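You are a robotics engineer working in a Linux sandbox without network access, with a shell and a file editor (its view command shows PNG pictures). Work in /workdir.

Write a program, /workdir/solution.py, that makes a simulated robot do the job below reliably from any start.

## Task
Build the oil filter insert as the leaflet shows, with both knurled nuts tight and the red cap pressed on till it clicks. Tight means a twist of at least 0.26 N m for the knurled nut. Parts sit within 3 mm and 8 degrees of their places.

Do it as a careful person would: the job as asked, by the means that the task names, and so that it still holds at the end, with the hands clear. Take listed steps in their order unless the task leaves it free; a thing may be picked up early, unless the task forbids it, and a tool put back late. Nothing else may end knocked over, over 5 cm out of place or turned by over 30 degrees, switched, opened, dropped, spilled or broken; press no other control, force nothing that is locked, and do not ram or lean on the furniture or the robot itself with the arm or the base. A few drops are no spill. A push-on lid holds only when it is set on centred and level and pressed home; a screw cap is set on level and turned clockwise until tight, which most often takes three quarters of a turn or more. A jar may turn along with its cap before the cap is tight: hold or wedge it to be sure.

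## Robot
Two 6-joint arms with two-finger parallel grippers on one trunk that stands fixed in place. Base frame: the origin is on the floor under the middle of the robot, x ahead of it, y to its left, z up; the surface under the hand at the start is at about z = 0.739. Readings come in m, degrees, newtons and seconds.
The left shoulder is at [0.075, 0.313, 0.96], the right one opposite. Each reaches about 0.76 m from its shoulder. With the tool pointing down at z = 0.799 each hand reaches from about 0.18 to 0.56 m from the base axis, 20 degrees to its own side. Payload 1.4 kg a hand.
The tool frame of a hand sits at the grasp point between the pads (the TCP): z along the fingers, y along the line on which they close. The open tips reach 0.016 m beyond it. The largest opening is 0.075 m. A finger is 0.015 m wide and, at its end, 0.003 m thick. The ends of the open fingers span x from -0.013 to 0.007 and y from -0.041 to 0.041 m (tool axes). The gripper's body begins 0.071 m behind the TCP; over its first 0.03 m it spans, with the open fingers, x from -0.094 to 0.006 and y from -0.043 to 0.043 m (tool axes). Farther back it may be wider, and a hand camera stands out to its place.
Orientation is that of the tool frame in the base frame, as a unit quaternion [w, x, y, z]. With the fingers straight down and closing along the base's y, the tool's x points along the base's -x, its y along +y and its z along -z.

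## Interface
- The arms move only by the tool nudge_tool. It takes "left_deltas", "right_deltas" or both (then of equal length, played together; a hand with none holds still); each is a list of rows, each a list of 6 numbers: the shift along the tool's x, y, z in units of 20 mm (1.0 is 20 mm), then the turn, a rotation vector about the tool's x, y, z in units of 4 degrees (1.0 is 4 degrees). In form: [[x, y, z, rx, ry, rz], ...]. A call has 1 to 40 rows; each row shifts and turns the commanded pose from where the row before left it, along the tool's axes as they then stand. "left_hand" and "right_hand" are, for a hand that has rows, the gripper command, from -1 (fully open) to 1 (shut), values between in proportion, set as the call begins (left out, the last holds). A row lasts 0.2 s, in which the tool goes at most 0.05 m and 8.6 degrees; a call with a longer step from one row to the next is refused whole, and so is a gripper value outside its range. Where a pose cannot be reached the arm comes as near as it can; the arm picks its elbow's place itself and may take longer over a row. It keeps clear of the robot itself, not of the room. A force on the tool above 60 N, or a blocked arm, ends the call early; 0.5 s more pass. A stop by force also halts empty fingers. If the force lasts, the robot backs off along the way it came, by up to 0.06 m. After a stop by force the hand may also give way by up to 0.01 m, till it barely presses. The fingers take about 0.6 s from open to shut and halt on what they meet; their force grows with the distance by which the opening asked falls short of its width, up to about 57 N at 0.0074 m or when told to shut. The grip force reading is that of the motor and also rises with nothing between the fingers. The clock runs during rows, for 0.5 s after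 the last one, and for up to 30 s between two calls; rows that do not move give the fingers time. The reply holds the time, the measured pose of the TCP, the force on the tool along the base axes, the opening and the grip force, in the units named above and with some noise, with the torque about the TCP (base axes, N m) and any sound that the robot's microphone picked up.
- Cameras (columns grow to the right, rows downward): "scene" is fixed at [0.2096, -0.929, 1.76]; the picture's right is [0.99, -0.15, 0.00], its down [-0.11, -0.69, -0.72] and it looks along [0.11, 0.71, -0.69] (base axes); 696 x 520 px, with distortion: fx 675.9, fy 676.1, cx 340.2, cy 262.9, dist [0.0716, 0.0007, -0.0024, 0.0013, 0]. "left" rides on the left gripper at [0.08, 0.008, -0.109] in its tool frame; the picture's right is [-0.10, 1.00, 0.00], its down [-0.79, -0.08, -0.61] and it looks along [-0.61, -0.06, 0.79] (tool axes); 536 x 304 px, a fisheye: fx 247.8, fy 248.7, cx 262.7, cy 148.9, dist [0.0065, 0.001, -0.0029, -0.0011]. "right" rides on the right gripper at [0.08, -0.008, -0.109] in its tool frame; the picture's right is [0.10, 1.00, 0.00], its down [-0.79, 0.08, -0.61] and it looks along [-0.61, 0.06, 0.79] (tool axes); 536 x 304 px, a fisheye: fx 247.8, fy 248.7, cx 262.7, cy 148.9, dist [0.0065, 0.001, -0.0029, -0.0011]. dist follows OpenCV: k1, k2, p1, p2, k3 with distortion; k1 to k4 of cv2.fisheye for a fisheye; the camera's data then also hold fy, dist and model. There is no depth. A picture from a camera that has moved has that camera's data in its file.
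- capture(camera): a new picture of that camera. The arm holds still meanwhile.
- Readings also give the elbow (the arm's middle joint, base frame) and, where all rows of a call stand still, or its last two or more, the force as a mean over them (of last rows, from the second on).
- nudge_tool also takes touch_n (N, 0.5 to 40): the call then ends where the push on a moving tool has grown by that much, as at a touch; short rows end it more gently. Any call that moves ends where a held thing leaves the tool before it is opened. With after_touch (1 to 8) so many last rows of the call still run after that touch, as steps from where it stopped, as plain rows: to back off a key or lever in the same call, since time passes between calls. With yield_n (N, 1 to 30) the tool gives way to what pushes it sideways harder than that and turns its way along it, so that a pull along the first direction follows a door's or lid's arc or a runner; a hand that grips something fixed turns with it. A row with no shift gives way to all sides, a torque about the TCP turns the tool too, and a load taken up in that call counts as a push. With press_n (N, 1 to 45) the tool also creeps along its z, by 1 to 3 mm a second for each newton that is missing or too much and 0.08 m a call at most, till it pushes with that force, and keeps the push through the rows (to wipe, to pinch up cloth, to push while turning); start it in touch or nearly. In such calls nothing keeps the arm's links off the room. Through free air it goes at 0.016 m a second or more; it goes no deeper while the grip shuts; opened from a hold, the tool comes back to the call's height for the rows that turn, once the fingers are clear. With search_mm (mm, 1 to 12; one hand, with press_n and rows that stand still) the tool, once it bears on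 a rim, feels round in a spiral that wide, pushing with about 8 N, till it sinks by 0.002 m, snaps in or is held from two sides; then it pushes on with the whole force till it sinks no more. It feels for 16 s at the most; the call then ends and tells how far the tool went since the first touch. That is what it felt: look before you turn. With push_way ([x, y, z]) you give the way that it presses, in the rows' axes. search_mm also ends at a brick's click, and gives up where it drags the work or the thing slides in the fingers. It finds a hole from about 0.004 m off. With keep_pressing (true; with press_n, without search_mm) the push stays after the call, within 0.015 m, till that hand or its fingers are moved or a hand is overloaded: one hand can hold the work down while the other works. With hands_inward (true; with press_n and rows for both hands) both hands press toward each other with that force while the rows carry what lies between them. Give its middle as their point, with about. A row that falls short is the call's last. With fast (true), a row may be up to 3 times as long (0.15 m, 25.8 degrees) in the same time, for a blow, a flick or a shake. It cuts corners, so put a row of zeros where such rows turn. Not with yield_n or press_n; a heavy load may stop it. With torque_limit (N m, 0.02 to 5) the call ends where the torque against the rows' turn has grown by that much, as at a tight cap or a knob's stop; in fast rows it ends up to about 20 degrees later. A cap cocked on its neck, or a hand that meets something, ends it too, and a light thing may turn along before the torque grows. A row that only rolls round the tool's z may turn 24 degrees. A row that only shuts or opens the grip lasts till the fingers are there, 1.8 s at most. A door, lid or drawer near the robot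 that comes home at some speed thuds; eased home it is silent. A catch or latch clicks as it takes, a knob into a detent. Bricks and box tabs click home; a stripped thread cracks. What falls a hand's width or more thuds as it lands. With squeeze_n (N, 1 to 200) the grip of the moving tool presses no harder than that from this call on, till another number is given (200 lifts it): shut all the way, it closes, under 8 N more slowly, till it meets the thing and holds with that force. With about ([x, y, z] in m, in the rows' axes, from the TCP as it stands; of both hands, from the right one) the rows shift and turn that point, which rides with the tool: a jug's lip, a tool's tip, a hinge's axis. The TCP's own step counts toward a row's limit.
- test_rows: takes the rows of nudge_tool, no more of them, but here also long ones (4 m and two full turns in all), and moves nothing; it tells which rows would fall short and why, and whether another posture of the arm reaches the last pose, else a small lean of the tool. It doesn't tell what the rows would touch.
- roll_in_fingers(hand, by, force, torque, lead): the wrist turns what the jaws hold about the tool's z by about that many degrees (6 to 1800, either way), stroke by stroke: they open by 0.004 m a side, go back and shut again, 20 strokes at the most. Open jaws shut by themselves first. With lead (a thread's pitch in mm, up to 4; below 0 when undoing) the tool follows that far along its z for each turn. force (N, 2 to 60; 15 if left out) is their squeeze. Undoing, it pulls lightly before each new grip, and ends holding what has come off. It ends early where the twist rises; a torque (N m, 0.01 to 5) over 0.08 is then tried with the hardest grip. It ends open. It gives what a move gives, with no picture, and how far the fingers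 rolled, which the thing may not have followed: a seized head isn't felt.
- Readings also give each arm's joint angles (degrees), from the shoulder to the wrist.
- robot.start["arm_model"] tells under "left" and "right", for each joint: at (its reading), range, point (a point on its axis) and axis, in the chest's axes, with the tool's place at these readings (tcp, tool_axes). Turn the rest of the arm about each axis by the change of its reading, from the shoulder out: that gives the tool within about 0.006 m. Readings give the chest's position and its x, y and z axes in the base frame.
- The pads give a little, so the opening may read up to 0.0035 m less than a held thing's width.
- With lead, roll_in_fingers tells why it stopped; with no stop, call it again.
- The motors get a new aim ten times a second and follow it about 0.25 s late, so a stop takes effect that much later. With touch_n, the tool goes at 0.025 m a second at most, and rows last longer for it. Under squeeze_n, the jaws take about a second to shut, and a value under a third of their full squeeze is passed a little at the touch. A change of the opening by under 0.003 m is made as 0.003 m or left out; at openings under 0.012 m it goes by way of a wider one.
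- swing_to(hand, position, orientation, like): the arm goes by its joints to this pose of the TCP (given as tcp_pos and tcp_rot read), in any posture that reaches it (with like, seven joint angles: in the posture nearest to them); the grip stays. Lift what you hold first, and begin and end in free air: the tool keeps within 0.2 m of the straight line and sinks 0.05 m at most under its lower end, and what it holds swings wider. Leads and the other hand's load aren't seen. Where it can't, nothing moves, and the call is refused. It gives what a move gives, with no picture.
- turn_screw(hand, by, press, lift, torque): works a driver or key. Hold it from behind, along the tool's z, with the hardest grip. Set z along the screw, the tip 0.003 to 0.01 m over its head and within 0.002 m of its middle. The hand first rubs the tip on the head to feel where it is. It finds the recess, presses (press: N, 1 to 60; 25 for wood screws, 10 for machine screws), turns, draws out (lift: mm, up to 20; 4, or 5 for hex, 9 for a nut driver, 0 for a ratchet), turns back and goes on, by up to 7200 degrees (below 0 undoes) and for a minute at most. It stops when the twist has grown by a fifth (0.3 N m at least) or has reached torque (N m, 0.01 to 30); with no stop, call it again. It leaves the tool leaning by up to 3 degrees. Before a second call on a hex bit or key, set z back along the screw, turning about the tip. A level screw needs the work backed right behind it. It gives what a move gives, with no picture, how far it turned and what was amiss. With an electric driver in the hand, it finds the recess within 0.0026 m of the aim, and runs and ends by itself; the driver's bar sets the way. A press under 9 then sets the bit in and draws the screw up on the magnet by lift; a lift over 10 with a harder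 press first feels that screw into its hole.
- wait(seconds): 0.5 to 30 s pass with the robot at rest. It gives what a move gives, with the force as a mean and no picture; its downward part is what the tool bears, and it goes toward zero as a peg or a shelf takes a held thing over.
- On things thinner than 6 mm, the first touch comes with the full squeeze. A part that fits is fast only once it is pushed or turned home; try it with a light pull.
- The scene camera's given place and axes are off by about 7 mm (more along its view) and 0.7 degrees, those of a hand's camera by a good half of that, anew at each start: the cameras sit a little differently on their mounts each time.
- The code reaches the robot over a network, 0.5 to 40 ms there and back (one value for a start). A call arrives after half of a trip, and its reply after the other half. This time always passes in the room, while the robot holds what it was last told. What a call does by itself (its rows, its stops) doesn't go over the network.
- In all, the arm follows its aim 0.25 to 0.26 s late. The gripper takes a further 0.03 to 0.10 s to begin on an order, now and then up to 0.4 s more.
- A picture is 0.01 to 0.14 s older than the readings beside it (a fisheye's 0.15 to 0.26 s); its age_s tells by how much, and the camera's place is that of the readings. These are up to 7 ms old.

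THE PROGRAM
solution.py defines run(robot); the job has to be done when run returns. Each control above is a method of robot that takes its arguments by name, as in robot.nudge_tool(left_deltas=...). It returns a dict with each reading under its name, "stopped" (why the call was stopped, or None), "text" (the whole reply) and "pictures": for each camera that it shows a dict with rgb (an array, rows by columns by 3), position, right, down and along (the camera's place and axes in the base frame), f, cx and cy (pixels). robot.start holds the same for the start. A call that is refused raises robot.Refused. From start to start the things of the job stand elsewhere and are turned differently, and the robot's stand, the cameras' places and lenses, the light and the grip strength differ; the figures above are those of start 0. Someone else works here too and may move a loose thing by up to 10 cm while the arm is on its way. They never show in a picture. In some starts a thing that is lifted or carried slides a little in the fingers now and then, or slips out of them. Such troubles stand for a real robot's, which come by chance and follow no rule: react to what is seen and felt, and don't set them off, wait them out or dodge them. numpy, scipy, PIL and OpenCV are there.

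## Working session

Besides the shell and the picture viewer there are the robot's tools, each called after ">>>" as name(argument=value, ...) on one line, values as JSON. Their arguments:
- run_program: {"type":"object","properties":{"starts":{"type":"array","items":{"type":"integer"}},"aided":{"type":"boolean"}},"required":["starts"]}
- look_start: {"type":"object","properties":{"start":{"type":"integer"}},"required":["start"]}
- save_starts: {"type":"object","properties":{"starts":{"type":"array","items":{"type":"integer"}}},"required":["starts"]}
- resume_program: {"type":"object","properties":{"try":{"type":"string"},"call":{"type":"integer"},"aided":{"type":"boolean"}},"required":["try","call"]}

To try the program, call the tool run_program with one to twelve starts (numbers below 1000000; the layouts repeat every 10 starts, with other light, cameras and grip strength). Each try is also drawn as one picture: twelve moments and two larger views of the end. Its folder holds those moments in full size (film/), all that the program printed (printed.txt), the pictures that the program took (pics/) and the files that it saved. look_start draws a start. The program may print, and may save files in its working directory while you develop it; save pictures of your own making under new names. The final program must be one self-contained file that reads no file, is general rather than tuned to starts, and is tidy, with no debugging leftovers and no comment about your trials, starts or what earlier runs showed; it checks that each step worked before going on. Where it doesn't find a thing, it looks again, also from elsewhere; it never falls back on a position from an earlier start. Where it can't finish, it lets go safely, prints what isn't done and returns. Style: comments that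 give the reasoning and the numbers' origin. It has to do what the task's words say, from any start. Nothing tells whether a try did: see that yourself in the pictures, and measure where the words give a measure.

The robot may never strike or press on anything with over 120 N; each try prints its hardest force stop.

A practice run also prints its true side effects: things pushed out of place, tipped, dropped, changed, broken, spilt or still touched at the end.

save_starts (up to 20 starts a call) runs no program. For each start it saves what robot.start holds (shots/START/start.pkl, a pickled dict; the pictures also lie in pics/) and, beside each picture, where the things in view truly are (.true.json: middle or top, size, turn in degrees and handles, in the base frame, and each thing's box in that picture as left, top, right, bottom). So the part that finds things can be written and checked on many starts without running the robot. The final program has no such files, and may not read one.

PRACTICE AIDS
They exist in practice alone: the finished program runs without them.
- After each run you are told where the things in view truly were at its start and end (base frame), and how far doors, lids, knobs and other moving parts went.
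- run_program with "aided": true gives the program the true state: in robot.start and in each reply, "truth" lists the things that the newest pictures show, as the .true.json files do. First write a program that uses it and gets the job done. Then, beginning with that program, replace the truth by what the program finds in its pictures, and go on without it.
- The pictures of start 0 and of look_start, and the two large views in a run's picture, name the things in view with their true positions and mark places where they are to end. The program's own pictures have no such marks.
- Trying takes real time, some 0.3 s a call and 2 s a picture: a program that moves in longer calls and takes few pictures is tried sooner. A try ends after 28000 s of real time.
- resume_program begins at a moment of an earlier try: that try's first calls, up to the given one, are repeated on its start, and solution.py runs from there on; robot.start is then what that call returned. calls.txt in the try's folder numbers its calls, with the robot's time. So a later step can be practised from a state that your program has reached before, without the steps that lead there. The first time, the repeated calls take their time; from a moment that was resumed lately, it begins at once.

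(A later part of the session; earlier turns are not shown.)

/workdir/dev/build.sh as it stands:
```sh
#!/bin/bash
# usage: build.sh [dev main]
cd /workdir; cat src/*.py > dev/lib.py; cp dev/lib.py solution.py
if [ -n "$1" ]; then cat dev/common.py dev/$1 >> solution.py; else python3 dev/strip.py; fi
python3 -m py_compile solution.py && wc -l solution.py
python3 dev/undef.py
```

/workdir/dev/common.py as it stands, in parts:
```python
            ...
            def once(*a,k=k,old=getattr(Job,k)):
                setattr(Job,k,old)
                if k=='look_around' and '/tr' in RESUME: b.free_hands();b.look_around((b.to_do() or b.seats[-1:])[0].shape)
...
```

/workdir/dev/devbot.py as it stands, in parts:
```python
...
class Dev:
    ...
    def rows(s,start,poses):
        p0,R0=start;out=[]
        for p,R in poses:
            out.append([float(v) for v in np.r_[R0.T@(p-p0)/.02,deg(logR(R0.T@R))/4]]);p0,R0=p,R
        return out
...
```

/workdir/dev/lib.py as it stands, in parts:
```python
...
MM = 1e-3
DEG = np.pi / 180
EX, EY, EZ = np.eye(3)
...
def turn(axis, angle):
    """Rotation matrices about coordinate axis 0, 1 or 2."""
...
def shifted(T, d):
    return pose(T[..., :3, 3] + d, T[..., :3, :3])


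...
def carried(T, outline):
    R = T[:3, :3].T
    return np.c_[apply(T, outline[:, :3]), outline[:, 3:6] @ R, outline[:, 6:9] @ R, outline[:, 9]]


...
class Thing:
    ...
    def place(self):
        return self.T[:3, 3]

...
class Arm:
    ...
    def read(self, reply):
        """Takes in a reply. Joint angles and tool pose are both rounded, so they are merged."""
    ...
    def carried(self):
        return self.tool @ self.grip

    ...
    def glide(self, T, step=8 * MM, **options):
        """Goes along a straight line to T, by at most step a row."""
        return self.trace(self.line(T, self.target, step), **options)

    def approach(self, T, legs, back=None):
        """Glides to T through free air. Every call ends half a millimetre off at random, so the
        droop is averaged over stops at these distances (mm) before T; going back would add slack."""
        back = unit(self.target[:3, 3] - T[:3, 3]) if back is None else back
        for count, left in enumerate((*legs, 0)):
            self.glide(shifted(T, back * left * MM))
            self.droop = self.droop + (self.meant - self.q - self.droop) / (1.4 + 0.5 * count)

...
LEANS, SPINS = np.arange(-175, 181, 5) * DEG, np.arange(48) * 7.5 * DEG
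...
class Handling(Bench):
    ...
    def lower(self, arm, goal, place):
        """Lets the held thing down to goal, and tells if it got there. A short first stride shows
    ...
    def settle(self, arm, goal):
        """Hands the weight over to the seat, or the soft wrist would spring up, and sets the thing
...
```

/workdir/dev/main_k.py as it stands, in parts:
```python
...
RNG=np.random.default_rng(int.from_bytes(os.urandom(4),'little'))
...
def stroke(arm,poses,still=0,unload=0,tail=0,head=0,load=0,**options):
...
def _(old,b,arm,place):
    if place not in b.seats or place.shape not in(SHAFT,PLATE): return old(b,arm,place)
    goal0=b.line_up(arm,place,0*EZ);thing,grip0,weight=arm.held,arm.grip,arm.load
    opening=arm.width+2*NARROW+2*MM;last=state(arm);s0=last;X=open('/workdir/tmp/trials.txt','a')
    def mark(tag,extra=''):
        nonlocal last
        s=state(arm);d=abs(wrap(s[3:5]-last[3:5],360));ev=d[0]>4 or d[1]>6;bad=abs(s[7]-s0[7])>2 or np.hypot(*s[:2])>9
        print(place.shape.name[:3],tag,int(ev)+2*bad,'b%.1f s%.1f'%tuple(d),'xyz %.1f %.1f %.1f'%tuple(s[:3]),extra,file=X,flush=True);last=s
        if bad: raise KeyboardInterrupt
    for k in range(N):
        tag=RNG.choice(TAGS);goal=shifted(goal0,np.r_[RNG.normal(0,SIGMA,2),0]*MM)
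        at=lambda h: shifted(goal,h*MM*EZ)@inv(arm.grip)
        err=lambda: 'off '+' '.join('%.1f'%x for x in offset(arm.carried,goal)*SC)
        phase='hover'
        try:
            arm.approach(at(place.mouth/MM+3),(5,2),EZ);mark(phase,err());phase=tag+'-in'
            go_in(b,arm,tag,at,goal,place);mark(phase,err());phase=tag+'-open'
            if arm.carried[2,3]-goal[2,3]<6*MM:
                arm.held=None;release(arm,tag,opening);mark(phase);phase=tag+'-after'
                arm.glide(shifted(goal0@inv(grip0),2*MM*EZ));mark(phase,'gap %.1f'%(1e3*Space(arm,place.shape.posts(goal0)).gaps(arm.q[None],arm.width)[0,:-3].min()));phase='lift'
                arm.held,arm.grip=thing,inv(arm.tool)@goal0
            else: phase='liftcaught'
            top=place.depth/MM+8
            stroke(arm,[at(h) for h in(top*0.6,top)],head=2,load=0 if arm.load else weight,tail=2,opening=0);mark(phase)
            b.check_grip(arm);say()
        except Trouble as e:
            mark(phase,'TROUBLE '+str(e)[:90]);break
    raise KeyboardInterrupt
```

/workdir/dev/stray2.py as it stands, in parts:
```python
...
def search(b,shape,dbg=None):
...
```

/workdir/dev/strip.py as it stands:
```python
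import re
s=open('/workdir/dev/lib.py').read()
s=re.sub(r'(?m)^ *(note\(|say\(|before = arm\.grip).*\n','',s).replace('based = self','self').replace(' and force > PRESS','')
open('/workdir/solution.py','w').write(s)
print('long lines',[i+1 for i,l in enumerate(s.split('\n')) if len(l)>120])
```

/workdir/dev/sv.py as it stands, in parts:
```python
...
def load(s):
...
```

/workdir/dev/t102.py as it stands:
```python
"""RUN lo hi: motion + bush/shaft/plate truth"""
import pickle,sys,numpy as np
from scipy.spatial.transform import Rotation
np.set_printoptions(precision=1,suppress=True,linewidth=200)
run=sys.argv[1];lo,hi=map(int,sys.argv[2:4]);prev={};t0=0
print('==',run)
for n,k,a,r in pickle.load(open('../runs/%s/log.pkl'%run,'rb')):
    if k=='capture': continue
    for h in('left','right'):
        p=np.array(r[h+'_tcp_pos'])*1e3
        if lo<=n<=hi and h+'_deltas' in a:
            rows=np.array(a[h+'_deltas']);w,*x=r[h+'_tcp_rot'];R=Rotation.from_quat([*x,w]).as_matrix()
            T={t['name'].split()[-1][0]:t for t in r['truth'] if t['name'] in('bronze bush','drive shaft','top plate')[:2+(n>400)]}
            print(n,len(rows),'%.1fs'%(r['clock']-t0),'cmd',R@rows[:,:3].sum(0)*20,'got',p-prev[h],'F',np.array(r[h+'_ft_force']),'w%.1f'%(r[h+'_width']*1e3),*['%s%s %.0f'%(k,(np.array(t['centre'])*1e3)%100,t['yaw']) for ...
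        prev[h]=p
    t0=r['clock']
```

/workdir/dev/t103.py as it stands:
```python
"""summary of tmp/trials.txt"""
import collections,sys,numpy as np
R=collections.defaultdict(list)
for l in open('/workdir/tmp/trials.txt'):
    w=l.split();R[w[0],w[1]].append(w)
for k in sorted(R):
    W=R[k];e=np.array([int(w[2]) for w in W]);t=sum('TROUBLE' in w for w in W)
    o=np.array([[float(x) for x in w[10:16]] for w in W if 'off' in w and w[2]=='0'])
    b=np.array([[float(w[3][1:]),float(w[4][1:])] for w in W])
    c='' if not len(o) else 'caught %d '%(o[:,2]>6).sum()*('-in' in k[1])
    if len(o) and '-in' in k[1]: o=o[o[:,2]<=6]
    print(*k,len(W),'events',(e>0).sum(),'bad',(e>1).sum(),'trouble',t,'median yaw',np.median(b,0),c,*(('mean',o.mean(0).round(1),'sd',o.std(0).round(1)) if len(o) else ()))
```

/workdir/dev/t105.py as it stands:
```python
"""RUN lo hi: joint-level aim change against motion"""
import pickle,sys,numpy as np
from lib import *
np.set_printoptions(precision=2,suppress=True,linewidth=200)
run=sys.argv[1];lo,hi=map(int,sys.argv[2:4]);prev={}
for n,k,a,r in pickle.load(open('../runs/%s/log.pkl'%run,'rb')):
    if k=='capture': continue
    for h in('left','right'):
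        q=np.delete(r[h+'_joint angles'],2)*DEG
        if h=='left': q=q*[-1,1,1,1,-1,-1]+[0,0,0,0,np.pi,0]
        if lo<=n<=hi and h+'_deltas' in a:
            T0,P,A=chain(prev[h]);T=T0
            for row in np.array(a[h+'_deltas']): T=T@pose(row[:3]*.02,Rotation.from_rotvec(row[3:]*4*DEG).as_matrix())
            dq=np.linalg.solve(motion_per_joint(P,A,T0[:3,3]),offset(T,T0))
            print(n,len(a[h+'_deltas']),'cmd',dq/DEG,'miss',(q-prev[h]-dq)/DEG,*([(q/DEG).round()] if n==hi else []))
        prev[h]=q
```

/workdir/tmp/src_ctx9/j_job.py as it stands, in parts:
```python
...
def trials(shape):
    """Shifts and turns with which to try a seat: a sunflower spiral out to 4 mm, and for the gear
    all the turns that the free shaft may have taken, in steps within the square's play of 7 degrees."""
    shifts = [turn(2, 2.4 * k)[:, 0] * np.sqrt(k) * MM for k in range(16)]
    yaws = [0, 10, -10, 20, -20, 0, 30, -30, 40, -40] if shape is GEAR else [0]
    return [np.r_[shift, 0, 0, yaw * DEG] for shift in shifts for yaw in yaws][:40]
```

```bash
cd /workdir/dev && python3 t102.py 064_start78 250 270 | cut -c1-160; python3 -c "import mujoco" 2>&1 | tail -1; for r in "059_start74 155 160" "059_start75 156 160" "059_start79 157 161" "058_start62 286 291" "049_start47 157 161" "049_start49 153 156"; do python3 t102.py $r | cut -c1-150; done
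```

```text
== 064_start78
251 4 1.4s cmd [-1.1  2.2 -5.6] got [0.5 0.2 0. ] F [-1.3  2.3 -1.5] w17.1 b[10.  3. 76.] 135 s[ 9.  3. 82.] -89  
252 4 1.3s cmd [ 0.2  1.3 -5.7] got [-0.3  0.8 -7.8] F [ 0.9 -0.3 -1.7] w17.1 b[10.  3. 76.] 135 s[ 8.  2. 75.] -89  
253 4 1.4s cmd [1.  0.5 3.2] got [ 0.7  0.7 -0.6] F [ 2.8 -1.8 -2.2] w17.1 b[10.  3. 76.] 135 s[ 8.  2. 74.] -90  
254 4 1.3s cmd [-0.2  1.1  2.5] got [-0.5  0.9  3.8] F [ 0.  -0.2 -2.7] w17.1 b[10.  3. 76.] 135 s[ 7.  3. 78.] -89  
255 4 1.3s cmd [-0.6 -4.4  0.1] got [ 1.3 -3.1  4.9] F [-0.6  1.2 -0.9] w17.1 b[10.  3. 76.] 135 s[10.  2. 83.] -89  
256 4 1.3s cmd [-2.2  0.2 -0.8] got [-3.8  1.1 -9.7] F [ 2.7 -1.6 -1.6] w17.1 b[10.  3. 76.] 135 s[ 6.  3. 73.] -90  
257 4 1.3s cmd [ 0.5 -0.6 -0.5] got [ 1.2 -1.   2.8] F [-0.9  2.2 -2.8] w17.1 b[10.  3. 76.] 135 s[ 7.  2. 76.] -90  
258 5 1.5s cmd [  0.5   0.5 -12.4] got [ 2.7 -1.1 -8. ] F [ 1.9 -1.1 -1.4] w17.1 b[ 9.  3. 76.] 135 s[10.  1. 68.] -89  
259 4 1.3s cmd [0.1 1.  1.3] got [0.  0.5 1.4] F [ 1.8 -0.5 -2.2] w17.1 b[ 9.  3. 76.] 135 s[10.  2. 69.] -89  
260 5 1.5s cmd [ -6.9   4.3 -14.3] got [  1.6  -0.8 -11.8] F [-0.1  0.6 -2.2] w17.1 b[10.  3. 76.] 135 s[12.  1. 57.] -89  
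261 5 1.5s cmd [ 7.2 -5.4 -5.7] got [ -0.7  -0.2 -11.8] F [ 4.2 -1.8 -0.8] w17.1 b[10.  3. 76.] 135 s[11.  1. 45.] -89  
262 5 2.7s cmd [ -6.1   3.5 -11.5] got [-6.3  0.3 11.8] F [ 0.  -0.9  1.1] w0.0 b[29. 47. 61.] -90 s[26. 52. 49.] 180 stopped in row 5 ( 
== 059_start74
155 5 1.5s cmd [ -3.4  -4.2 -12.7] got [ -1.5  -2.6 -12.6] F [ 0.7 -0.1 -0.8] w17.2 b[77. 95. 73.] -97 s[76. 95. 60.] -94  
156 5 1.5s cmd [ -0.3  -0.1 -19.1] got [  0.2  -0.6 -18. ] F [ 1.  -0.1  1.1] w17.2 b[77. 95. 73.] -97 s[76. 94. 42.] -94  
157 5 1.5s cmd [ -6.7   4.5 -11. ] got [-0.1  0.6 -0.5] F [-1.3  2.   1.3] w17.2 b[77. 95. 73.] -97 s[76. 94. 42.] -95  
158 4 1.3s cmd [1.8 0.2 2.7] got [ 0.  -0.1  0.1] F [-2.4  1.9 -0.1] w17.2 b[77. 95. 73.] -97 s[77. 95. 42.] -94  
159 4 1.3s cmd [-0.1 -0.7  0. ] got [ 0.2 -0.3  0.1] F [-2.   2.1 -0.4] w17.2 b[77. 95. 73.] -97 s[77. 94. 42.] -94  
160 4 1.1s cmd [0. 0. 0.] got [50.2 11.5 41.2] F [ 6.1  2.1 -1.2] w27.2 b[ 4. 21. 94.] -79 s[17. 15. 95.] -83 stopped in row 2 ( thud
== 059_start75
156 4 1.3s cmd [ 0.2 -0.1 -1.6] got [ 1.  -0.2 -1.3] F [ 0.1 -1.7 -1.9] w17.2 b[40. 16. 75.] 178 s[39. 17. 74.] 177  
157 4 1.4s cmd [-0.1  0.3 -2. ] got [ 0.1  0.5 -1. ] F [ 1.2 -1.1 -0.9] w17.2 b[40. 16. 75.] 178 s[39. 17. 73.] 177  
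158 5 1.5s cmd [ -2.4  -3.  -12.5] got [ -0.6  -1.2 -12.1] F [-4.1  1.6 -3.7] w17.2 b[40. 17. 75.] 178 s[39. 17. 61.] 177  
159 5 1.5s cmd [ -0.8  -0.5 -19.3] got [ -0.6  -2.8 -17. ] F [-0.7  1.4  0. ] w17.2 b[40. 16. 75.] -159 s[35. 17. 46.] -129  
160 5 1.6s cmd [ -9.7   5.6 -16.4] got [-0.6  0.6 -2.4] F [ 1.  -0.2  2.3] w17.2 b[39. 17. 75.] -159 s[34. 18. 44.] -129  
== 059_start79
157 4 1.4s cmd [ 2.6  4.2 -1.4] got [ 1.7  2.  -1.1] F [-0.1  1.2 -3.2] w17.3 b[61. 58. 78.] -69 s[61. 57. 76.] -86  
158 4 1.3s cmd [ -0.8  -0.5 -12.3] got [ -0.7   0.  -12.7] F [-1.  -0.1 -1.5] w17.3 b[61. 58. 78.] -69 s[60. 58. 63.] -85  
159 5 1.5s cmd [ -3.4  -3.4 -19.2] got [ -0.5  -1.8 -16.2] F [ 0.9 -1.2  0.1] w17.3 b[61. 58. 78.] -68 s[61. 58. 47.] -85  
160 5 1.5s cmd [ -9.9   6.6 -18.9] got [-0.9 -0.4 -0.9] F [ 0.1  0.5 -0.2] w17.3 b[61. 58. 78.] -68 s[61. 57. 47.] -85  
161 4 1.7s cmd [-1.1 -1.3  5.8] got [5.7 0.  8.1] F [ 0.3 -0.2  0. ] w17.3 b[61. 59. 78.] 26 s[61. 59. 47.] -72 stopped in row 4 ( 
== 058_start62
286 4 1.4s cmd [1.5 2.1 0.1] got [0.7 1.2 0.6] F [ 0.4 -0.5 -2.4] w17.2 b[64. 69. 70.] -171 s[62. 67. 67.] -179  
287 4 1.3s cmd [ -0.3   1.7 -15.6] got [ 1.2  0.7 -8.3] F [-2.8  0.1 -1.3] w17.2 b[64. 69. 70.] -171 s[64. 68. 59.] -178  
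288 5 1.5s cmd [ -0.4   0.4 -19.1] got [ -0.4   0.4 -20.1] F [ 0.5 -0.3 -1.8] w17.2 b[64. 68. 70.] -171 s[63. 68. 39.] -178  
289 5 1.5s cmd [ -8.    4.2 -13.2] got [-0.8 -0.4 -0.6] F [ 0.9 -0.7  1.7] w17.2 b[64. 68. 70.] -171 s[63. 68. 39.] -178  
290 4 1.4s cmd [-1.5 -3.2  6.9] got [-0.8 -1.7  0.4] F [ 1.1  0.6 -2.1] w17.2 b[64. 68. 70.] -171 s[63. 68. 39.] -178  
291 4 1.6s cmd [ 1.1  1.4 -3.9] got [-4.4 -1.  -7.9] F [-0.6  0.  -1. ] w0.0 b[58. 66. 87.] 114 s[94.  8. 45.] -129 stopped in row 4 ( thud
== 049_start47
157 4 1.3s cmd [-0.6 -0.7 -4. ] got [ 0.   0.  -2.9] F [ 1.6 -0.9 -2.7] w17.2 b[24. 93. 81.] 30 s[24. 93. 78.] -84  
158 5 1.5s cmd [ -1.7  -1.8 -15.1] got [ -1.8  -0.5 -13.5] F [-0.6 -0.8 -3.6] w17.2 b[23. 93. 81.] 30 s[23. 93. 64.] -84  
159 5 1.6s cmd [ -1.1  -1.6 -19. ] got [  1.   -1.9 -14.7] F [ 0.5  0.3 -1.3] w17.2 b[24. 93. 81.] 30 s[24. 92. 50.] -84  
160 5 1.5s cmd [ -7.1   3.  -10.9] got [-0.5 -0.2 -0.5] F [-1.5  0.8  0.2] w17.2 b[24. 93. 81.] 30 s[24. 92. 50.] -84  
161 4 1.3s cmd [ 0.4 -1.9  2.6] got [ 0.1 -0.2  2.3] F [-3.5  1.9 -0.6] w17.2 b[23. 93. 81.] 112 s[24. 92. 53.] -85  
== 049_start49
153 4 1.3s cmd [-0.5  0.5 -4.1] got [ 0.3  0.1 -2.5] F [ 1.  -1.3 -1. ] w17.1 b[61. 58. 78.] -69 s[61. 58. 78.] -85  
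154 4 1.4s cmd [ 0.4  0.9 -2. ] got [ 0.3  0.6 -1.7] F [ 0.3  0.7 -0.9] w17.1 b[61. 58. 78.] -69 s[61. 58. 76.] -85  
155 5 1.5s cmd [  0.9   1.8 -12.2] got [  0.4   1.  -12.3] F [-2.   1.3 -1.2] w17.1 b[61. 58. 78.] -69 s[61. 59. 64.] -85  
156 5 2.0s cmd [  3.7  -0.7 -18.8] got [35.9 -2.  55.9] F [0.2 2.5 5.4] w13.1 b[60. 55. 78.] 3 s[98. 60. 61.] 180 stopped in row 5 ( thud
```

```bash
cd /workdir/dev && python3 t105.py 064_start78 251 257; python3 - <<'EOF'
import pickle,numpy as np,glob,ck,lib
from lib import *
np.set_printoptions(precision=1,suppress=True,linewidth=200)
L=pickle.load(open('/workdir/runs/064_start78/log.pkl','rb'))
for i,(n,k,a,r) in enumerate(L):
    if k=='wait':
        P=[np.array(x[3]['left_tcp_pos'])*1e3 for x in L[i-1:i+2] if 'left_tcp_pos' in x[3]]
        print(n,*np.diff(P,axis=0))
class R: n=0
J=ck.load('/workdir/runs/059_start78/ck136.pkl',vars(lib),R())
m=J['arms'][0].model;print({k:v for k,v in m.__dict__.items() if np.size(v)<30 and not isinstance(v,list)} if 0 else list(m.__dict__))
EOF
sed -n 1,118p ../src/e_model.py | grep -n -i -B2 -A12 "def joints"
```

```text
251 4 cmd [-0.03  4.63 -7.96  6.78 -0.41  0.42] miss [-0.07 -0.03 -1.14  0.22  0.11 -0.12]
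252 4 cmd [ 0.38 -0.2   1.66 -1.28  0.67 -0.45] miss [-0.18  0.6  -0.66  0.38 -0.27 -0.05]
253 4 cmd [ 0.06 -0.71  0.7  -0.57  0.01  0.54] miss [ 0.04  0.21  0.3  -0.23  0.09  0.06]
254 4 cmd [ 0.01  0.86 -2.28  1.99 -0.38 -0.45] miss [ 0.09 -0.76  1.18 -0.79  0.38  0.15]
255 4 cmd [-0.49  0.02 -0.   -0.46 -0.17  0.18] miss [ 0.19  0.78 -2.3   1.66 -0.13 -0.28]
256 4 cmd [-0.03 -1.09  2.26 -1.19  0.32  0.26] miss [ 0.03  0.29  1.24 -0.81  0.08 -0.06]
257 4 cmd [-0.01 -0.06  0.26 -0.41  0.06  0.01] miss [-0.09  0.06 -0.96  0.61 -0.06 -0.01] [-33.  56.  41.  61.  91.   2.]
138 [0. 0. 0.]
146 [0. 0. 0.]
149 [0. 0. 0.]
165 [-0.1 -0.4  0.7]
184 [-0.6 -0.5  0.7]
200 [0. 0. 0.]
216 [0. 0. 0.]
232 [0. 0. 0.]
249 [0.  0.  0.3]
['given_stand', 'given_mount', 'x', 'sightings', 'fingers', 'trim', 'trim_at', 'stand', 'mount', 'covariance']
35-        return self.tool(q) @ self.mount
36-
37:    def joints(self, T):
38-        """The readings at which the tool is at T, and the least room that a joint then has."""
39-        true = joints_for(inv(self.stand) @ T)
40-        q = true - self.bend(true - self.x[6:12])
41-        # The elbow is straight at 14 degrees. Toward there the readings stray from this model by up
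42-        # to 1 cm, beginning ten degrees sooner for each degree by which the wrist's pitch reads off.
43-        stretched = max(22 * DEG, 19 * DEG + 10 * self.x[9], 10 * DEG - 10 * self.x[9])
44-        elbow = np.minimum(q, true)[..., 2] - min(stretched, 70 * DEG)
45-        return q, np.minimum(np.minimum(q - JOINT_LOW, JOINT_HIGH - q).min(-1), elbow / 3)
46-
47-    def rates(self, q):
48-        """How the base would seem to move with each unknown (6 x 21), and the covariance of
49-        that motion which comes from the joints' play."""
```

```bash
cd /workdir && mv tmp/trials.txt tmp/trials_1.txt && cat > tmp/exp.py <<'EOF'
N,TAGS,SIGMA=40,['e','f'],0.3
def first(arm,at,goal,place):
    m=place.mouth/MM
    stroke(arm,[at(m-3),at(m-9)]);return arm.carried[2,3]-goal[2,3]<place.mouth-4*MM
def go_in(b,arm,tag,at,goal,place):
    m=place.mouth/MM-9
    if tag=='c': return b.lower(arm,goal,place) and b.settle(arm,goal)
    if not first(arm,at,goal,place): return
    if tag=='e': stroke(arm,[at(m/2),at(-0.5)],still=1,unload=1)
    if tag=='f': stroke(arm,[at(m/2),at(2)])
def release(arm,tag,opening):
    stroke(arm,[],unload=1,tail=2,opening=opening)
_bg=best_grasp
def best_grasp(shape,taking,leaving): return _bg(shape,taking+10*(LEANS[:,None]-45*DEG)**2,leaving)
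EOF
```

```text
(no output)
```

>>> resume_program(try="059_start78", call=136, aided=true)

```text
start 78: the program ran to its end; ended at 383 s after 52 calls; force stops 0; side effects: cf shaft is still touched; picture: runs/065_start78/film.png
truly, at the start (base frame, m): filter candle middle [0.413, 0.223, 0.81], turned -73.0 degrees; filter candle middle [0.467, 0.239, 0.81], turned -73.0 degrees; filter candle middle [0.429, 0.169, 0.81], turned -73.0 degrees; filter candle middle [0.483, 0.185, 0.81], turned -73.0 degrees; filter candle middle [0.418, -0.133, 0.81], turned -87.0 degrees; filter candle middle [0.474, -0.13, 0.81], turned -87.0 degrees; filter candle middle [0.421, -0.189, 0.81], turned -87.0 degrees; filter candle middle [0.477, -0.186, 0.81], turned -87.0 degrees; distance tube middle [0.525, 0.437, 0.821], turned -58.0 degrees; distance tube middle [0.587, 0.339, 0.821], turned -58.0 degrees; bronze bush middle [0.427, 0.379, 0.753], turned 179.0 degrees; drive shaft middle [0.556, 0.388, 0.825], turned -58.0 degrees; top plate middle [0.53, -0.344, 0.749], turned -73.0 degrees; gear wheel middle [0.339, -0.216, 0.745], turned 96.0 degrees; retaining cap middle [0.321, 0.046, 0.746], turned 51.0 degrees; knurled nut middle [0.345, -0.008, 0.746], turned 63.0 degrees
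truly, at the end (base frame, m): filter candle middle [0.413, 0.223, 0.81], turned -73.0 degrees; filter candle middle [0.467, 0.239, 0.81], turned -73.0 degrees; filter candle middle [0.429, 0.169, 0.81], turned -73.0 degrees; filter candle middle [0.483, 0.185, 0.81], turned -73.0 degrees; filter candle middle [0.418, -0.133, 0.81], turned -87.0 degrees; filter candle middle [0.474, -0.13, 0.81], turned -87.0 degrees; filter candle middle [0.421, -0.189, 0.81], turned -87.0 degrees; filter candle middle [0.477, -0.186, 0.81], turned -87.0 degrees; distance tube middle [0.525, 0.437, 0.821], turned -58.0 degrees; distance tube middle [0.587, 0.339, 0.821], turned -58.0 degrees; bronze bush middle [0.5, 0.002, 0.778], turned 111.0 degrees; drive shaft middle [0.515, 0.001, 0.881], turned -112.0 degrees; top plate middle [0.53, -0.344, 0.749], turned -73.0 degrees; gear wheel middle [0.339, -0.216, 0.745], turned 96.0 degrees; retaining cap middle [0.321, 0.046, 0.746], turned 51.0 degrees; knurled nut middle [0.345, -0.008, 0.746], turned 63.0 degrees
```

```bash
cd /workdir && python3 dev/t103.py; grep -v -E "^\S+ \S+ 0 " tmp/trials.txt | cut -c1-150; head -c 100 runs/065*/log.txt; tail -1 tmp/trials.txt
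```

```text
sha e-after 1 events 0 bad 0 trouble 0 median yaw [0. 0.] 
sha e-in 1 events 0 bad 0 trouble 0 median yaw [1. 0.] caught 0  mean [-1.1 -0.1 -0.3  0.2  0.1 -0.1] sd [0. 0. 0. 0. 0. 0.]
sha e-open 1 events 0 bad 0 trouble 0 median yaw [0. 0.] 
sha f-after 3 events 0 bad 0 trouble 0 median yaw [0. 0.] 
sha f-in 3 events 0 bad 0 trouble 0 median yaw [0. 0.] caught 0  mean [-0.2  0.4  2.   0.1 -0.  -0. ] sd [0.8 0.6 0.  0.3 0.1 0.2]
sha f-open 3 events 0 bad 0 trouble 0 median yaw [0. 0.] 
sha hover 4 events 0 bad 0 trouble 0 median yaw [0. 0.]  mean [ 0.2  0.  29.4  0.  -0.2  0. ] sd [0.6 1.1 0.7 0.2 0.1 0.2]
sha lift 4 events 2 bad 1 trouble 0 median yaw [12.  6.] 
sha lift 1 b24.0 s12.0 xyz 4.0 -3.0 40.0 
sha lift 3 b51.0 s32.0 xyz 15.0 -1.0 34.0 
136 shaft l 45/70  seen -0.3,-0.6,-0.4 65 at 0.3,-0.1,0.7 grip 0.5,-0.4,-1.2 82  grip 0.5,-0.0,-0.7 sha lift 3 b51.0 s32.0 xyz 15.0 -1.0 34.0 
```

```bash
cd /workdir && mv tmp/trials.txt tmp/trials_2.txt && python3 - <<'EOF'
s=open('dev/main_k.py').read()
s=s.replace("""        phase='hover'
        try:
""","""        phase='hover'
        try:
            if tag[0].isupper():
                for phase,act in held_trial(b,arm,tag,at,place,weight,k): act();mark(phase,err())
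                continue
""")
open('dev/main_k.py','w').write(s)
EOF
sed -i "s/^N,TAGS.*/N,TAGS,SIGMA=150,['S2','S13','K'],0.2/" tmp/exp.py; cat >> tmp/exp.py <<'EOF'
def held_trial(b,arm,tag,at,place,weight,k):
    if k==0: yield 'enter',lambda:(arm.approach(at(29),(5,2),EZ),arm.glide(at(18),6*MM))
    side=turn(2,RNG.uniform(0,6.28))[:,0]*2.8*MM
    if tag[0]=='S':
        yield 'aside',lambda:stroke(arm,[shifted(at(18),side)])
        yield tag,lambda:stroke(arm,[shifted(at(h),side) for h in np.linspace(18,5,1+round(13/int(tag[1:])))[1:]])
        yield 'centre',lambda:stroke(arm,[at(5)])
    else:
        yield 'down',lambda:stroke(arm,[at(11),at(4)])
        yield 'K-land',lambda:stroke(arm,[at(-0.5)],still=1,unload=1)
        yield 'K-wiggle',lambda:stroke(arm,[shifted(at(1),side*0.4)],tail=3)
        yield 'K-load',lambda:stroke(arm,[at(0),at(4)],load=weight)
    yield 'up',lambda:stroke(arm,[at(9),at(14),at(18)],tail=2)
    arm.droop=arm.droop+(arm.meant-arm.q-arm.droop)*0.3
EOF
dev/build.sh main_k.py >/dev/null; cat > dev/t103.py <<'EOF'
"""summary of tmp/trials.txt"""
import collections,sys,numpy as np
R=collections.defaultdict(list)
for l in open('/workdir/tmp/trials.txt'):
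    w=l.split();R[w[0],w[1]].append(w)
print('; '.join('%s %d/%d/%d'%(k[1],sum(int(w[2])>1 for w in R[k]),sum(int(w[2])>0 for w in R[k]),len(R[k])) for k in sorted(R)),'(bad/events/n)')
for k in sorted(R):
    o=np.array([[float(x) for x in w[10:16]] for w in R[k] if 'off' in w and w[2]=='0' and 'TROUBLE' not in w])
    if len(o) and k[1] in sys.argv: print(k[1],'median',np.median(o,0).round(1),'sd',o.std(0).round(1))
EOF
```

```text
(no output)
```

>>> resume_program(try="059_start78", call=136, aided=true)

```text
start 78: the program ran to its end; ended at 494 s after 158 calls; force stops 0; side effects: cf shaft is still touched; picture: runs/066_start78/film.png
truly, at the start (base frame, m): filter candle middle [0.413, 0.223, 0.81], turned -73.0 degrees; filter candle middle [0.467, 0.239, 0.81], turned -73.0 degrees; filter candle middle [0.429, 0.169, 0.81], turned -73.0 degrees; filter candle middle [0.483, 0.185, 0.81], turned -73.0 degrees; filter candle middle [0.418, -0.133, 0.81], turned -87.0 degrees; filter candle middle [0.474, -0.13, 0.81], turned -87.0 degrees; filter candle middle [0.421, -0.189, 0.81], turned -87.0 degrees; filter candle middle [0.477, -0.186, 0.81], turned -87.0 degrees; distance tube middle [0.525, 0.437, 0.821], turned -58.0 degrees; distance tube middle [0.587, 0.339, 0.821], turned -58.0 degrees; bronze bush middle [0.427, 0.379, 0.753], turned 179.0 degrees; drive shaft middle [0.556, 0.388, 0.825], turned -58.0 degrees; top plate middle [0.53, -0.344, 0.749], turned -73.0 degrees; gear wheel middle [0.339, -0.216, 0.745], turned 96.0 degrees; retaining cap middle [0.321, 0.046, 0.746], turned 51.0 degrees; knurled nut middle [0.345, -0.008, 0.746], turned 63.0 degrees
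truly, at the end (base frame, m): filter candle middle [0.413, 0.223, 0.81], turned -73.0 degrees; filter candle middle [0.467, 0.239, 0.81], turned -73.0 degrees; filter candle middle [0.429, 0.169, 0.81], turned -73.0 degrees; filter candle middle [0.483, 0.185, 0.81], turned -73.0 degrees; filter candle middle [0.418, -0.133, 0.81], turned -87.0 degrees; filter candle middle [0.474, -0.13, 0.81], turned -87.0 degrees; filter candle middle [0.421, -0.189, 0.81], turned -87.0 degrees; filter candle middle [0.477, -0.186, 0.81], turned -87.0 degrees; distance tube middle [0.525, 0.437, 0.821], turned -58.0 degrees; distance tube middle [0.587, 0.339, 0.821], turned -58.0 degrees; bronze bush middle [0.508, -0.002, 0.776], turned 89.0 degrees; drive shaft middle [0.527, -0.005, 0.87], turned -80.0 degrees; top plate middle [0.53, -0.344, 0.749], turned -73.0 degrees; gear wheel middle [0.339, -0.216, 0.745], turned 96.0 degrees; retaining cap middle [0.321, 0.046, 0.746], turned 51.0 degrees; knurled nut middle [0.345, -0.008, 0.746], turned 63.0 degrees
```

>>> resume_program(try="059_start78", call=136, aided=true)

```text
start 78: the program ran to its end; ended at 381 s after 52 calls; force stops 0; side effects: cf shaft is still touched; picture: runs/067_start78/film.png
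truly, at the start (base frame, m): filter candle middle [0.413, 0.223, 0.81], turned -73.0 degrees; filter candle middle [0.467, 0.239, 0.81], turned -73.0 degrees; filter candle middle [0.429, 0.169, 0.81], turned -73.0 degrees; filter candle middle [0.483, 0.185, 0.81], turned -73.0 degrees; filter candle middle [0.418, -0.133, 0.81], turned -87.0 degrees; filter candle middle [0.474, -0.13, 0.81], turned -87.0 degrees; filter candle middle [0.421, -0.189, 0.81], turned -87.0 degrees; filter candle middle [0.477, -0.186, 0.81], turned -87.0 degrees; distance tube middle [0.525, 0.437, 0.821], turned -58.0 degrees; distance tube middle [0.587, 0.339, 0.821], turned -58.0 degrees; bronze bush middle [0.427, 0.379, 0.753], turned 179.0 degrees; drive shaft middle [0.556, 0.388, 0.825], turned -58.0 degrees; top plate middle [0.53, -0.344, 0.749], turned -73.0 degrees; gear wheel middle [0.339, -0.216, 0.745], turned 96.0 degrees; retaining cap middle [0.321, 0.046, 0.746], turned 51.0 degrees; knurled nut middle [0.345, -0.008, 0.746], turned 63.0 degrees
truly, at the end (base frame, m): filter candle middle [0.413, 0.223, 0.81], turned -73.0 degrees; filter candle middle [0.467, 0.239, 0.81], turned -73.0 degrees; filter candle middle [0.429, 0.169, 0.81], turned -73.0 degrees; filter candle middle [0.483, 0.185, 0.81], turned -73.0 degrees; filter candle middle [0.418, -0.133, 0.81], turned -87.0 degrees; filter candle middle [0.474, -0.13, 0.81], turned -87.0 degrees; filter candle middle [0.421, -0.189, 0.81], turned -87.0 degrees; filter candle middle [0.477, -0.186, 0.81], turned -87.0 degrees; distance tube middle [0.525, 0.437, 0.821], turned -58.0 degrees; distance tube middle [0.587, 0.339, 0.821], turned -58.0 degrees; bronze bush middle [0.505, 0.004, 0.775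], turned 122.0 degrees; drive shaft middle [0.522, -0.005, 0.873], turned -38.0 degrees; top plate middle [0.53, -0.344, 0.749], turned -73.0 degrees; gear wheel middle [0.339, -0.216, 0.745], turned 96.0 degrees; retaining cap middle [0.321, 0.046, 0.746], turned 51.0 degrees; knurled nut middle [0.345, -0.008, 0.746], turned 63.0 degrees
```

>>> resume_program(try="059_start78", call=136, aided=true)

```text
start 78: the program ran to its end; ended at 679 s after 321 calls; force stops 0; side effects: cf shaft is still touched; picture: runs/068_start78/film.png
truly, at the start (base frame, m): filter candle middle [0.413, 0.223, 0.81], turned -73.0 degrees; filter candle middle [0.467, 0.239, 0.81], turned -73.0 degrees; filter candle middle [0.429, 0.169, 0.81], turned -73.0 degrees; filter candle middle [0.483, 0.185, 0.81], turned -73.0 degrees; filter candle middle [0.418, -0.133, 0.81], turned -87.0 degrees; filter candle middle [0.474, -0.13, 0.81], turned -87.0 degrees; filter candle middle [0.421, -0.189, 0.81], turned -87.0 degrees; filter candle middle [0.477, -0.186, 0.81], turned -87.0 degrees; distance tube middle [0.525, 0.437, 0.821], turned -58.0 degrees; distance tube middle [0.587, 0.339, 0.821], turned -58.0 degrees; bronze bush middle [0.427, 0.379, 0.753], turned 179.0 degrees; drive shaft middle [0.556, 0.388, 0.825], turned -58.0 degrees; top plate middle [0.53, -0.344, 0.749], turned -73.0 degrees; gear wheel middle [0.339, -0.216, 0.745], turned 96.0 degrees; retaining cap middle [0.321, 0.046, 0.746], turned 51.0 degrees; knurled nut middle [0.345, -0.008, 0.746], turned 63.0 degrees
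truly, at the end (base frame, m): filter candle middle [0.413, 0.223, 0.81], turned -73.0 degrees; filter candle middle [0.467, 0.239, 0.81], turned -73.0 degrees; filter candle middle [0.429, 0.169, 0.81], turned -73.0 degrees; filter candle middle [0.483, 0.185, 0.81], turned -73.0 degrees; filter candle middle [0.418, -0.133, 0.81], turned -87.0 degrees; filter candle middle [0.474, -0.13, 0.81], turned -87.0 degrees; filter candle middle [0.421, -0.189, 0.81], turned -87.0 degrees; filter candle middle [0.477, -0.186, 0.81], turned -87.0 degrees; distance tube middle [0.525, 0.437, 0.821], turned -58.0 degrees; distance tube middle [0.587, 0.339, 0.821], turned -58.0 degrees; bronze bush middle [0.512, 0.001, 0.793], turned 80.0 degrees; drive shaft middle [0.514, 0.0, 0.867], turned -134.0 degrees; top plate middle [0.53, -0.344, 0.749], turned -73.0 degrees; gear wheel middle [0.339, -0.216, 0.745], turned 96.0 degrees; retaining cap middle [0.321, 0.046, 0.746], turned 51.0 degrees; knurled nut middle [0.345, -0.008, 0.746], turned 63.0 degrees
```

```bash
cd /workdir && python3 dev/t103.py up down; grep -v -E "^\S+ \S+ 0 " tmp/trials.txt | cut -c1-150
```

```text
K-land 0/0/40; K-load 1/2/39; K-wiggle 1/2/40; S13 0/0/35; S2 0/0/35; aside 0/0/70; centre 0/0/70; down 0/0/40; enter 0/0/3; up 1/1/108 (bad/events/n)
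down median [-0.1 -0.2  5.3 -0.1 -0.1  0. ] sd [0.8 0.7 1.1 0.1 0.2 0.1]
up median [-0.3 -0.1 17.8  0.   0.   0. ] sd [0.5 0.5 0.7 0.1 0.1 0.1]
sha K-wiggle 3 b59.0 s13.0 xyz 20.0 -3.0 24.0 off 9.1 -3.7 21.4 -1.1 -2.7 -0.0
sha K-load 3 b7.0 s55.0 xyz 14.0 -9.0 29.0 off 14.3 -8.8 29.6 -1.8 -3.2 -0.0
sha K-wiggle 1 b5.0 s65.0 xyz 5.0 -2.0 2.0 off -3.6 1.3 -0.0 0.2 0.5 -0.1
sha K-load 1 b15.0 s15.0 xyz 4.0 -2.0 3.0 off -1.5 1.2 1.9 0.2 0.5 -0.0
sha up 3 b63.0 s9.0 xyz 2.0 -1.0 5.0 off 5.0 -3.0 24.7 -0.6 -1.4 -0.0
```

```bash
cd /workdir
cd dev; cat > t106.py <<'EOF'
"""force stops with the plate on"""
import pickle,glob,sys,re,numpy as np
from scipy.spatial.transform import Rotation
np.set_printoptions(precision=0,suppress=True,linewidth=200)
for f in sorted(sum([glob.glob('../runs/%s*/log.pkl'%p) for p in sys.argv[1:]],[])):
    try: log=pickle.load(open(f,'rb'))
    except Exception: continue
    S={}
    for n,k,a,r in log:
        old=dict(S);S.update({t['name']:t for t in r.get('truth') or []})
        if not {'bronze bush','top plate','drive shaft','gear wheel','retaining cap'}<=set(old): continue
        P={k:np.array(v['centre'])*1e3 for k,v in old.items()};c=P['top plate']
        if abs(c[2]-P['bronze bush'][2]-113.5)>3: continue
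        d=[abs((S[k]['yaw']-old[k]['yaw']+180)%360-180) for k in('bronze bush','drive shaft')]
        m=re.search(r'limit at (\d+) N',r.get('stopped') or '')
        if d[0]>6 or d[1]>8 or m:
            h='left' if 'left_deltas' in a else 'right';rows=np.array(a.get(h+'_deltas',[[0]*6]));w,*x=r[h+'_tcp_rot'];R=Rotation.from_quat([*x,w]).as_matrix()
            print(f[8:-8].replace('_start','/'),n,len(rows),R@rows[:,:3].sum(0)*20,'gear %.0f cap %.0f'%(P['gear wheel'][2]-c[2]-18.5,P['retaining cap'][2]-c[2]-33.5),'b%.0f s%.0f'%tuple(d),'dz %.0f'%(S['drive shaft']['centre'][2]*1e3-c[2]+44.5),a.get(h+'_hand',''),(r.get('stopped') or '')[11:17],m and m[1])
EOF
python3 t106.py 022 033 049 053 056 058 059 | cut -c1-130; grep -h -E "^[0-9]+ cap" ../runs/05[89]*/log.txt | sed -E 's/ seen.* hover/ hover/' | cut -c1-170
```

```text
033/30 801 9 [ 0. -0. -3.] gear 10 cap -178 b7 s64 dz -0   None
033/33 815 6 [-3.  1. -6.] gear 14 cap -178 b2 s23 dz 0   None
033/33 816 4 [5. 0. 4.] gear 14 cap -178 b123 s145 dz -0   None
033/33 827 6 [-3.  1. -6.] gear 12 cap -178 b74 s96 dz -0   None
033/37 838 5 [ -7.   3. -11.] gear -0 cap -178 b31 s1 dz -0   None
033/37 880 6 [-4.  2. -9.] gear -0 cap 0 b19 s5 dz 8  row 5  60
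049/44 792 22 [-6.  5.  3.] gear 0 cap 0 b0 s37 dz -0  row 11 114
1559 cap l 35/8  seen -0.3,0.1,-0.3 86 at 1.3,-0.4,1.1 grip 2.0,-0.2,-3.4 51  DROP 1571 [ 12. 144.  31.] TROUBLE 1573 the cap slipped out of the fingers
1008 cap l 15/8  hover -0.5,-0.6,13.2 end 1.5,-0.4,-0.4 askew 0.43 22 1.4,-0.6,-1.7 snap seen 0.4,-0.3,-0.3 88
1233 cap l 25/8  hover -0.1,-0.1,11.7 end 0.6,-0.9,0.1 askew 0.07 22 -0.6,-0.8,-2.2 snap seen -1.1,-0.1,-0.3 92
1252 cap l 40/8  hover 0.3,0.2,13.1 end 1.3,0.6,-0.4 askew 0.18 22 0.8,0.9,-3.0 snap seen -0.4,0.9,-0.2 94
1340 cap l 25/8  seen -0.8,0.5,0.1 84 at -0.8,0.3,-1.3 grip -0.4,-0.2,0.1 71  DROP 1352 [ 73. 161.  16.] TROUBLE 1354 the cap slipped out of the fingers
1073 cap l 25/8  seen 0.1,1.1,0.1 94 at 0.6,0.0,-0.2 grip -0.5,0.1,-0.1 89  DROP 1085 [ 49. 140. 140.] TROUBLE 1087 the cap slipped out of the fingers
1227 cap l 30/8  hover 0.8,1.3,11.6 end 0.8,-0.4,0.2 askew 0.20 22 -0.4,-0.7,-0.3  36 -0.2,0.3,-1.0 snap seen -0.4,0.1,-0.1 89
1296 cap l 45/8  seen -0.1,1.0,-0.1 92 at -0.8,0.7,-0.0 grip -0.5,-0.1,0.4 78  DROP 1309 [ 77. 175.  92.] TROUBLE 1311 the cap slipped out of the fingers
842 cap l 35/8  hover 0.6,-0.4,14.4 end 0.9,-0.5,0.2 askew 0.28 22 0.4,-0.3,-1.9 snap seen -0.6,-0.8,-0.2 90
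832 cap l 15/8  hover 0.4,-0.1,11.5 end 1.1,-0.1,-0.0 askew 0.20 22 0.7,-0.2,-0.4  36 0.5,-0.9,-0.3  48 0.5,-0.1,-1.5 snap seen 0.5,-0.2,-0.6 87
1120 cap r 35/8  hover 1.4,-0.9,14.5 end 0.1,0.5,0.2 askew 0.12 22 -0.9,0.7,-1.2  36 -0.9,0.3,-2.4 snap seen -1.4,0.8,-0.2 91
906 cap l 40/8  hover 0.5,0.2,13.8 end 0.4,-0.6,-0.4 askew 0.24 22 -0.0,-0.6,-2.2  36 -0.6,-1.4,-1.9  TROUBLE 934 the left arm was stopped in row 16 (left hand): the arm 
780 cap l 25/8  hover 0.4,-0.7,13.2 end 0.5,-1.1,-0.3 askew 0.15 22 -0.1,-1.3,-2.1 snap seen -0.1,-0.3,-0.2 87Traceback (most recent call last):
  File "/workdir/dev/t106.py", line 17, in <module>
    h='left' if 'left_deltas' in a else 'right';rows=np.array(a.get(h+'_deltas',[[0]*6]));w,*x=r[h+'_tcp_rot'];R=Rotation.from_quat([*x,w]).as_matrix()
                                                                                               ~^^^^^^^^^^^^^^
KeyError: 'right_tcp_rot'
```

```bash
cd /workdir/dev; sed -i "s/^        old=dict(S);S.update/        if k=='capture': continue\n        old=dict(S);S.update/" t106.py; python3 t106.py 049 053 056 058 059 | cut -c1-130
```

```text
049/44 792 22 [-6.  5.  3.] gear 0 cap 0 b0 s37 dz -0  row 11 114
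049/44 800 12 [-119.  -76.    5.] gear 0 cap 2 b18 s0 dz -0   None
056/52 1111 32 [-18.   8.   8.] gear 0 cap 2 b6 s15 dz 0  row 13 None
056/52 1199 32 [-18.   9.   7.] gear 0 cap 2 b37 s10 dz -0  row 13 None
056/54 1213 32 [-14. -10.   8.] gear 0 cap 2 b31 s14 dz -0  row 13 None
056/59 800 34 [-16.  12.   4.] gear -0 cap 2 b2 s57 dz -0  row 14 None
058/70 1256 4 [0. 0. 0.] gear -0 cap -0 b97 s34 dz -0 0.2799999999999999  None
059/73 573 5 [ -8.  -9. -23.] gear -162 cap -178 b9 s6 dz -0   None
059/73 782 40 [-5.  4.  2.] gear -162 cap -178 b139 s145 dz -0  row 18 None
059/81 521 5 [-12.  -7. -24.] gear -162 cap -176 b132 s40 dz 2   None
059/81 522 4 [-3.  0.  5.] gear -162 cap -176 b163 s61 dz 490  row 1  870
```

```bash
cd /workdir/runs && grep -H caught 049*/log.txt 05[689]*/log.txt | sed -E 's/_start/./; s/\/log.txt//; s/ seen [^h]*hover/ hover/; s/ grip [-0-9.,]+ [0-9]+ B?//g; s/ askew.*//' | cut -c1-190; python3 - <<'EOF'
import glob,re,collections,numpy as np
A=collections.defaultdict(list);E=collections.defaultdict(list)
for f in glob.glob('049*/log.txt')+glob.glob('05[689]*/log.txt'):
    for l in open(f):
        m=re.match(r'\d+ (\w+)',l);a=re.findall(r'askew ([\d.]+)',l);e=re.findall(r' end \S+,(\S+) askew',l)
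        if m and a and 'STOPOVER' not in l: A[m[1]].append((float(a[0]),len(a)));E[m[1]]+=list(map(float,e))
for k,v in A.items(): v=np.array(v);print(k,len(v),'askew',np.percentile(v[:,0],[50,90,100]).round(2),'calls',v[:,1].mean().round(2),'end level',np.percentile(E[k],[0,10,50,90,100]).round(1))
EOF
```

```text
049.40:633 nut r 30/9  hover 0.6,-0.4,11.7 caught 0.0,0.0,5.9 end -1.8,-0.1,2.1
049.41:452 candl l 45/98  hover 1.9,-1.6,19.9 caught 6.3,-3.7,15.7 end 2.9,-1.3,15.4 hover 1.0,-1.0,20.7 end 1.4,-0.3,0.2
049.41:544 candl l 40/78  hover -0.7,-1.4,20.0 caught 1.8,-3.2,15.9 end -2.7,1.1,15.0 hover -0.9,0.9,17.8 end 1.0,-1.0,0.7
049.43:191 candl l 20/98  hover 0.2,-0.3,19.6 caught 8.3,-5.3,16.2 end 0.1,-0.5,0.4
049.44:218 candl l 20/98  hover -0.2,-0.2,20.7 caught 1.7,-0.7,16.2 end -0.1,0.2,0.7
049.45:489 top p r 40/15  hover -0.3,-0.4,37.6 caught 2.6,1.3,32.0 end 0.3,-0.6,1.9
049.48:644 nut r 25/9  hover 0.4,-1.1,12.2 caught 1.7,0.3,7.7 end -2.1,-0.6,6.2 hover 0.4,0.2,12.3 end 0.7,-0.8,1.3
056.51:109 bush l 35/23  hover 0.6,-0.5,18.7 caught 4.6,-2.1,16.7 end -0.3,1.2,-0.1
056.53:625 candl r 35/78  hover -1.0,-1.1,15.2 caught 0.3,-0.2,10.1 end -0.2,0.4,0.2
056.55: sought bush 18.2,223.4,15.9 68 66184 bush l -45/23  hover -0.4,0.4,19.9 caught 1.6,1.8,5.4 end 1.0,0.1,6.1 hover 0.7,-0.3,21.2 caught 2.5,1.5,5.0 end 1.1,-0.4,5.9
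056.58:401 candl r 20/78  hover 1.1,0.4,21.2 caught 7.9,8.7,16.4 end -0.6,0.1,0.5
058.62:217 bush r 40/23  hover 0.2,0.7,20.7 caught 0.9,-0.0,14.9 end 2.0,0.5,16.4 hover -0.1,0.7,17.1 caught 3.0,2.6,16.7 end 0.7,-0.9,-0.2
058.62:421 shaft l -65/70  hover -0.4,-0.3,30.8 caught -0.2,-0.8,26.5 end -0.6,1.0,22.7 hover 0.3,-0.6,29.1 end 1.1,0.1,2.1
058.62:1268 tube l 60/94  hover 0.2,0.3,125.6 caught 4.0,-2.3,119.2 end 2.5,-1.8,120.1 hover -0.1,-1.9,124.7 end 3.5,-1.2,1.4
058.64:614 candl r 60/78  hover -0.5,-0.4,18.7 caught 6.0,4.8,15.8 end 2.1,1.2,15.1 hover 0.7,0.3,20.5 caught 5.2,4.4,15.8 end 0.2,1.5,15.2 hover -1.0,-0.3,17.9 end -0.3,2.3,0.7
058.66: sought cand 126.4,-452.2,10.4 89 35  sought cand -20.8,8.5,112.9 3 43  sought cand -87.0,1.5,20.5 89 37 331 candl l 50/98  hover -0.5,0.6,18.5 caught 4.1,-2.4,15.4 end -2.7,0.8,12.5 
058.66:401 candl l 40/98  hover -2.3,1.2,15.6 caught 0.1,-0.0,9.7 end -1.7,1.0,0.9
058.66: sought tube -162.4,6.0,7.1 90 82 956 tube r 95/83 STOPOVER hover 0.5,-0.5,5.4 caught 0.7,-0.5,4.9 end 1.4,0.3,5.4
058.71:618 candl r 30/78  hover -1.4,-1.0,15.1 caught -0.3,0.3,10.2 end 0.1,0.3,0.7
059.72:192 candl r 50/98  hover 0.5,0.1,20.5 caught 5.7,3.6,15.2 end -0.4,0.5,-0.6
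059.72:493 top p r 45/15  hover -1.3,-1.0,34.0 caught 0.3,-0.7,29.2 end 0.2,0.6,2.0
059.74:265 bush r -15/23  hover -0.4,-0.4,20.5 caught 3.2,-0.3,12.2 end -2.4,1.5,11.1 hover 0.7,0.7,20.6 caught 1.9,-1.3,11.3 end -3.8,1.6,6.4 hover -0.1,-1.1,20.1 caught 2.8,0.6,12.5 end -1
059.76:280 candl l 30/78  hover 2.5,-1.5,21.2 caught 1.1,-1.9,16.3 end -2.2,-0.0,13.8 hover -1.4,0.5,17.1 end 0.7,0.6,0.3
059.77:243 candl r 40/98  hover 1.8,0.6,21.9 caught 7.8,4.1,15.3 end 0.3,-0.2,0.3
059.77:503 top p r 50/15  hover -0.1,1.1,38.7 caught 2.1,-0.5,7.5 end -1.3,-0.9,9.0 TROUBLE 531 the top plate does not sit right in the fingers
059.79: sought shaf -136.8,175.4,10.3 92 66 227 shaft r -65/70  hover 1.1,0.1,28.4 caught 2.0,2.0,28.3 caught 1.3,-0.3,5.8 end 0.5,-5.7,-3.1
059.79: sought shaf 110.2,36.7,9.9 92 70 390 shaft l 65/122  hover 0.8,0.5,29.6 caught 8.2,-6.0,30.7 end -6.0,5.0,23.9 TROUBLE 424 the shaft is held so that it cannot be set in
bush 31 askew [0.15 0.27 0.42] calls 1.0 end level [-0.2 -0.1  0.2  0.5  1.2]
shaft 29 askew [0.16 0.32 2.57] calls 1.31 end level [-0.6  0.   0.4  1.8  2.4]
candl 216 askew [0.19 0.3  0.45] calls 1.18 end level [-0.8 -0.3  0.3  0.9  1.7]
tube 52 askew [0.25 0.36 0.57] calls 1.15 end level [-0.8 -0.3  0.4  1.5  2.4]
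top 22 askew [0.19 0.29 0.53] calls 1.0 end level [0.5 0.6 1.  1.6 2. ]
nut 39 askew [0.17 0.31 0.42] calls 1.0 end level [0.  0.7 1.2 1.9 2.4]
gear 20 askew [0.22 0.35 0.43] calls 1.0 end level [-0.5 -0.3 -0.1  0.5  1.2]
cap 18 askew [0.2  0.42 0.68] calls 1.0 end level [-0.6 -0.4  0.1  0.6  1.4]
```

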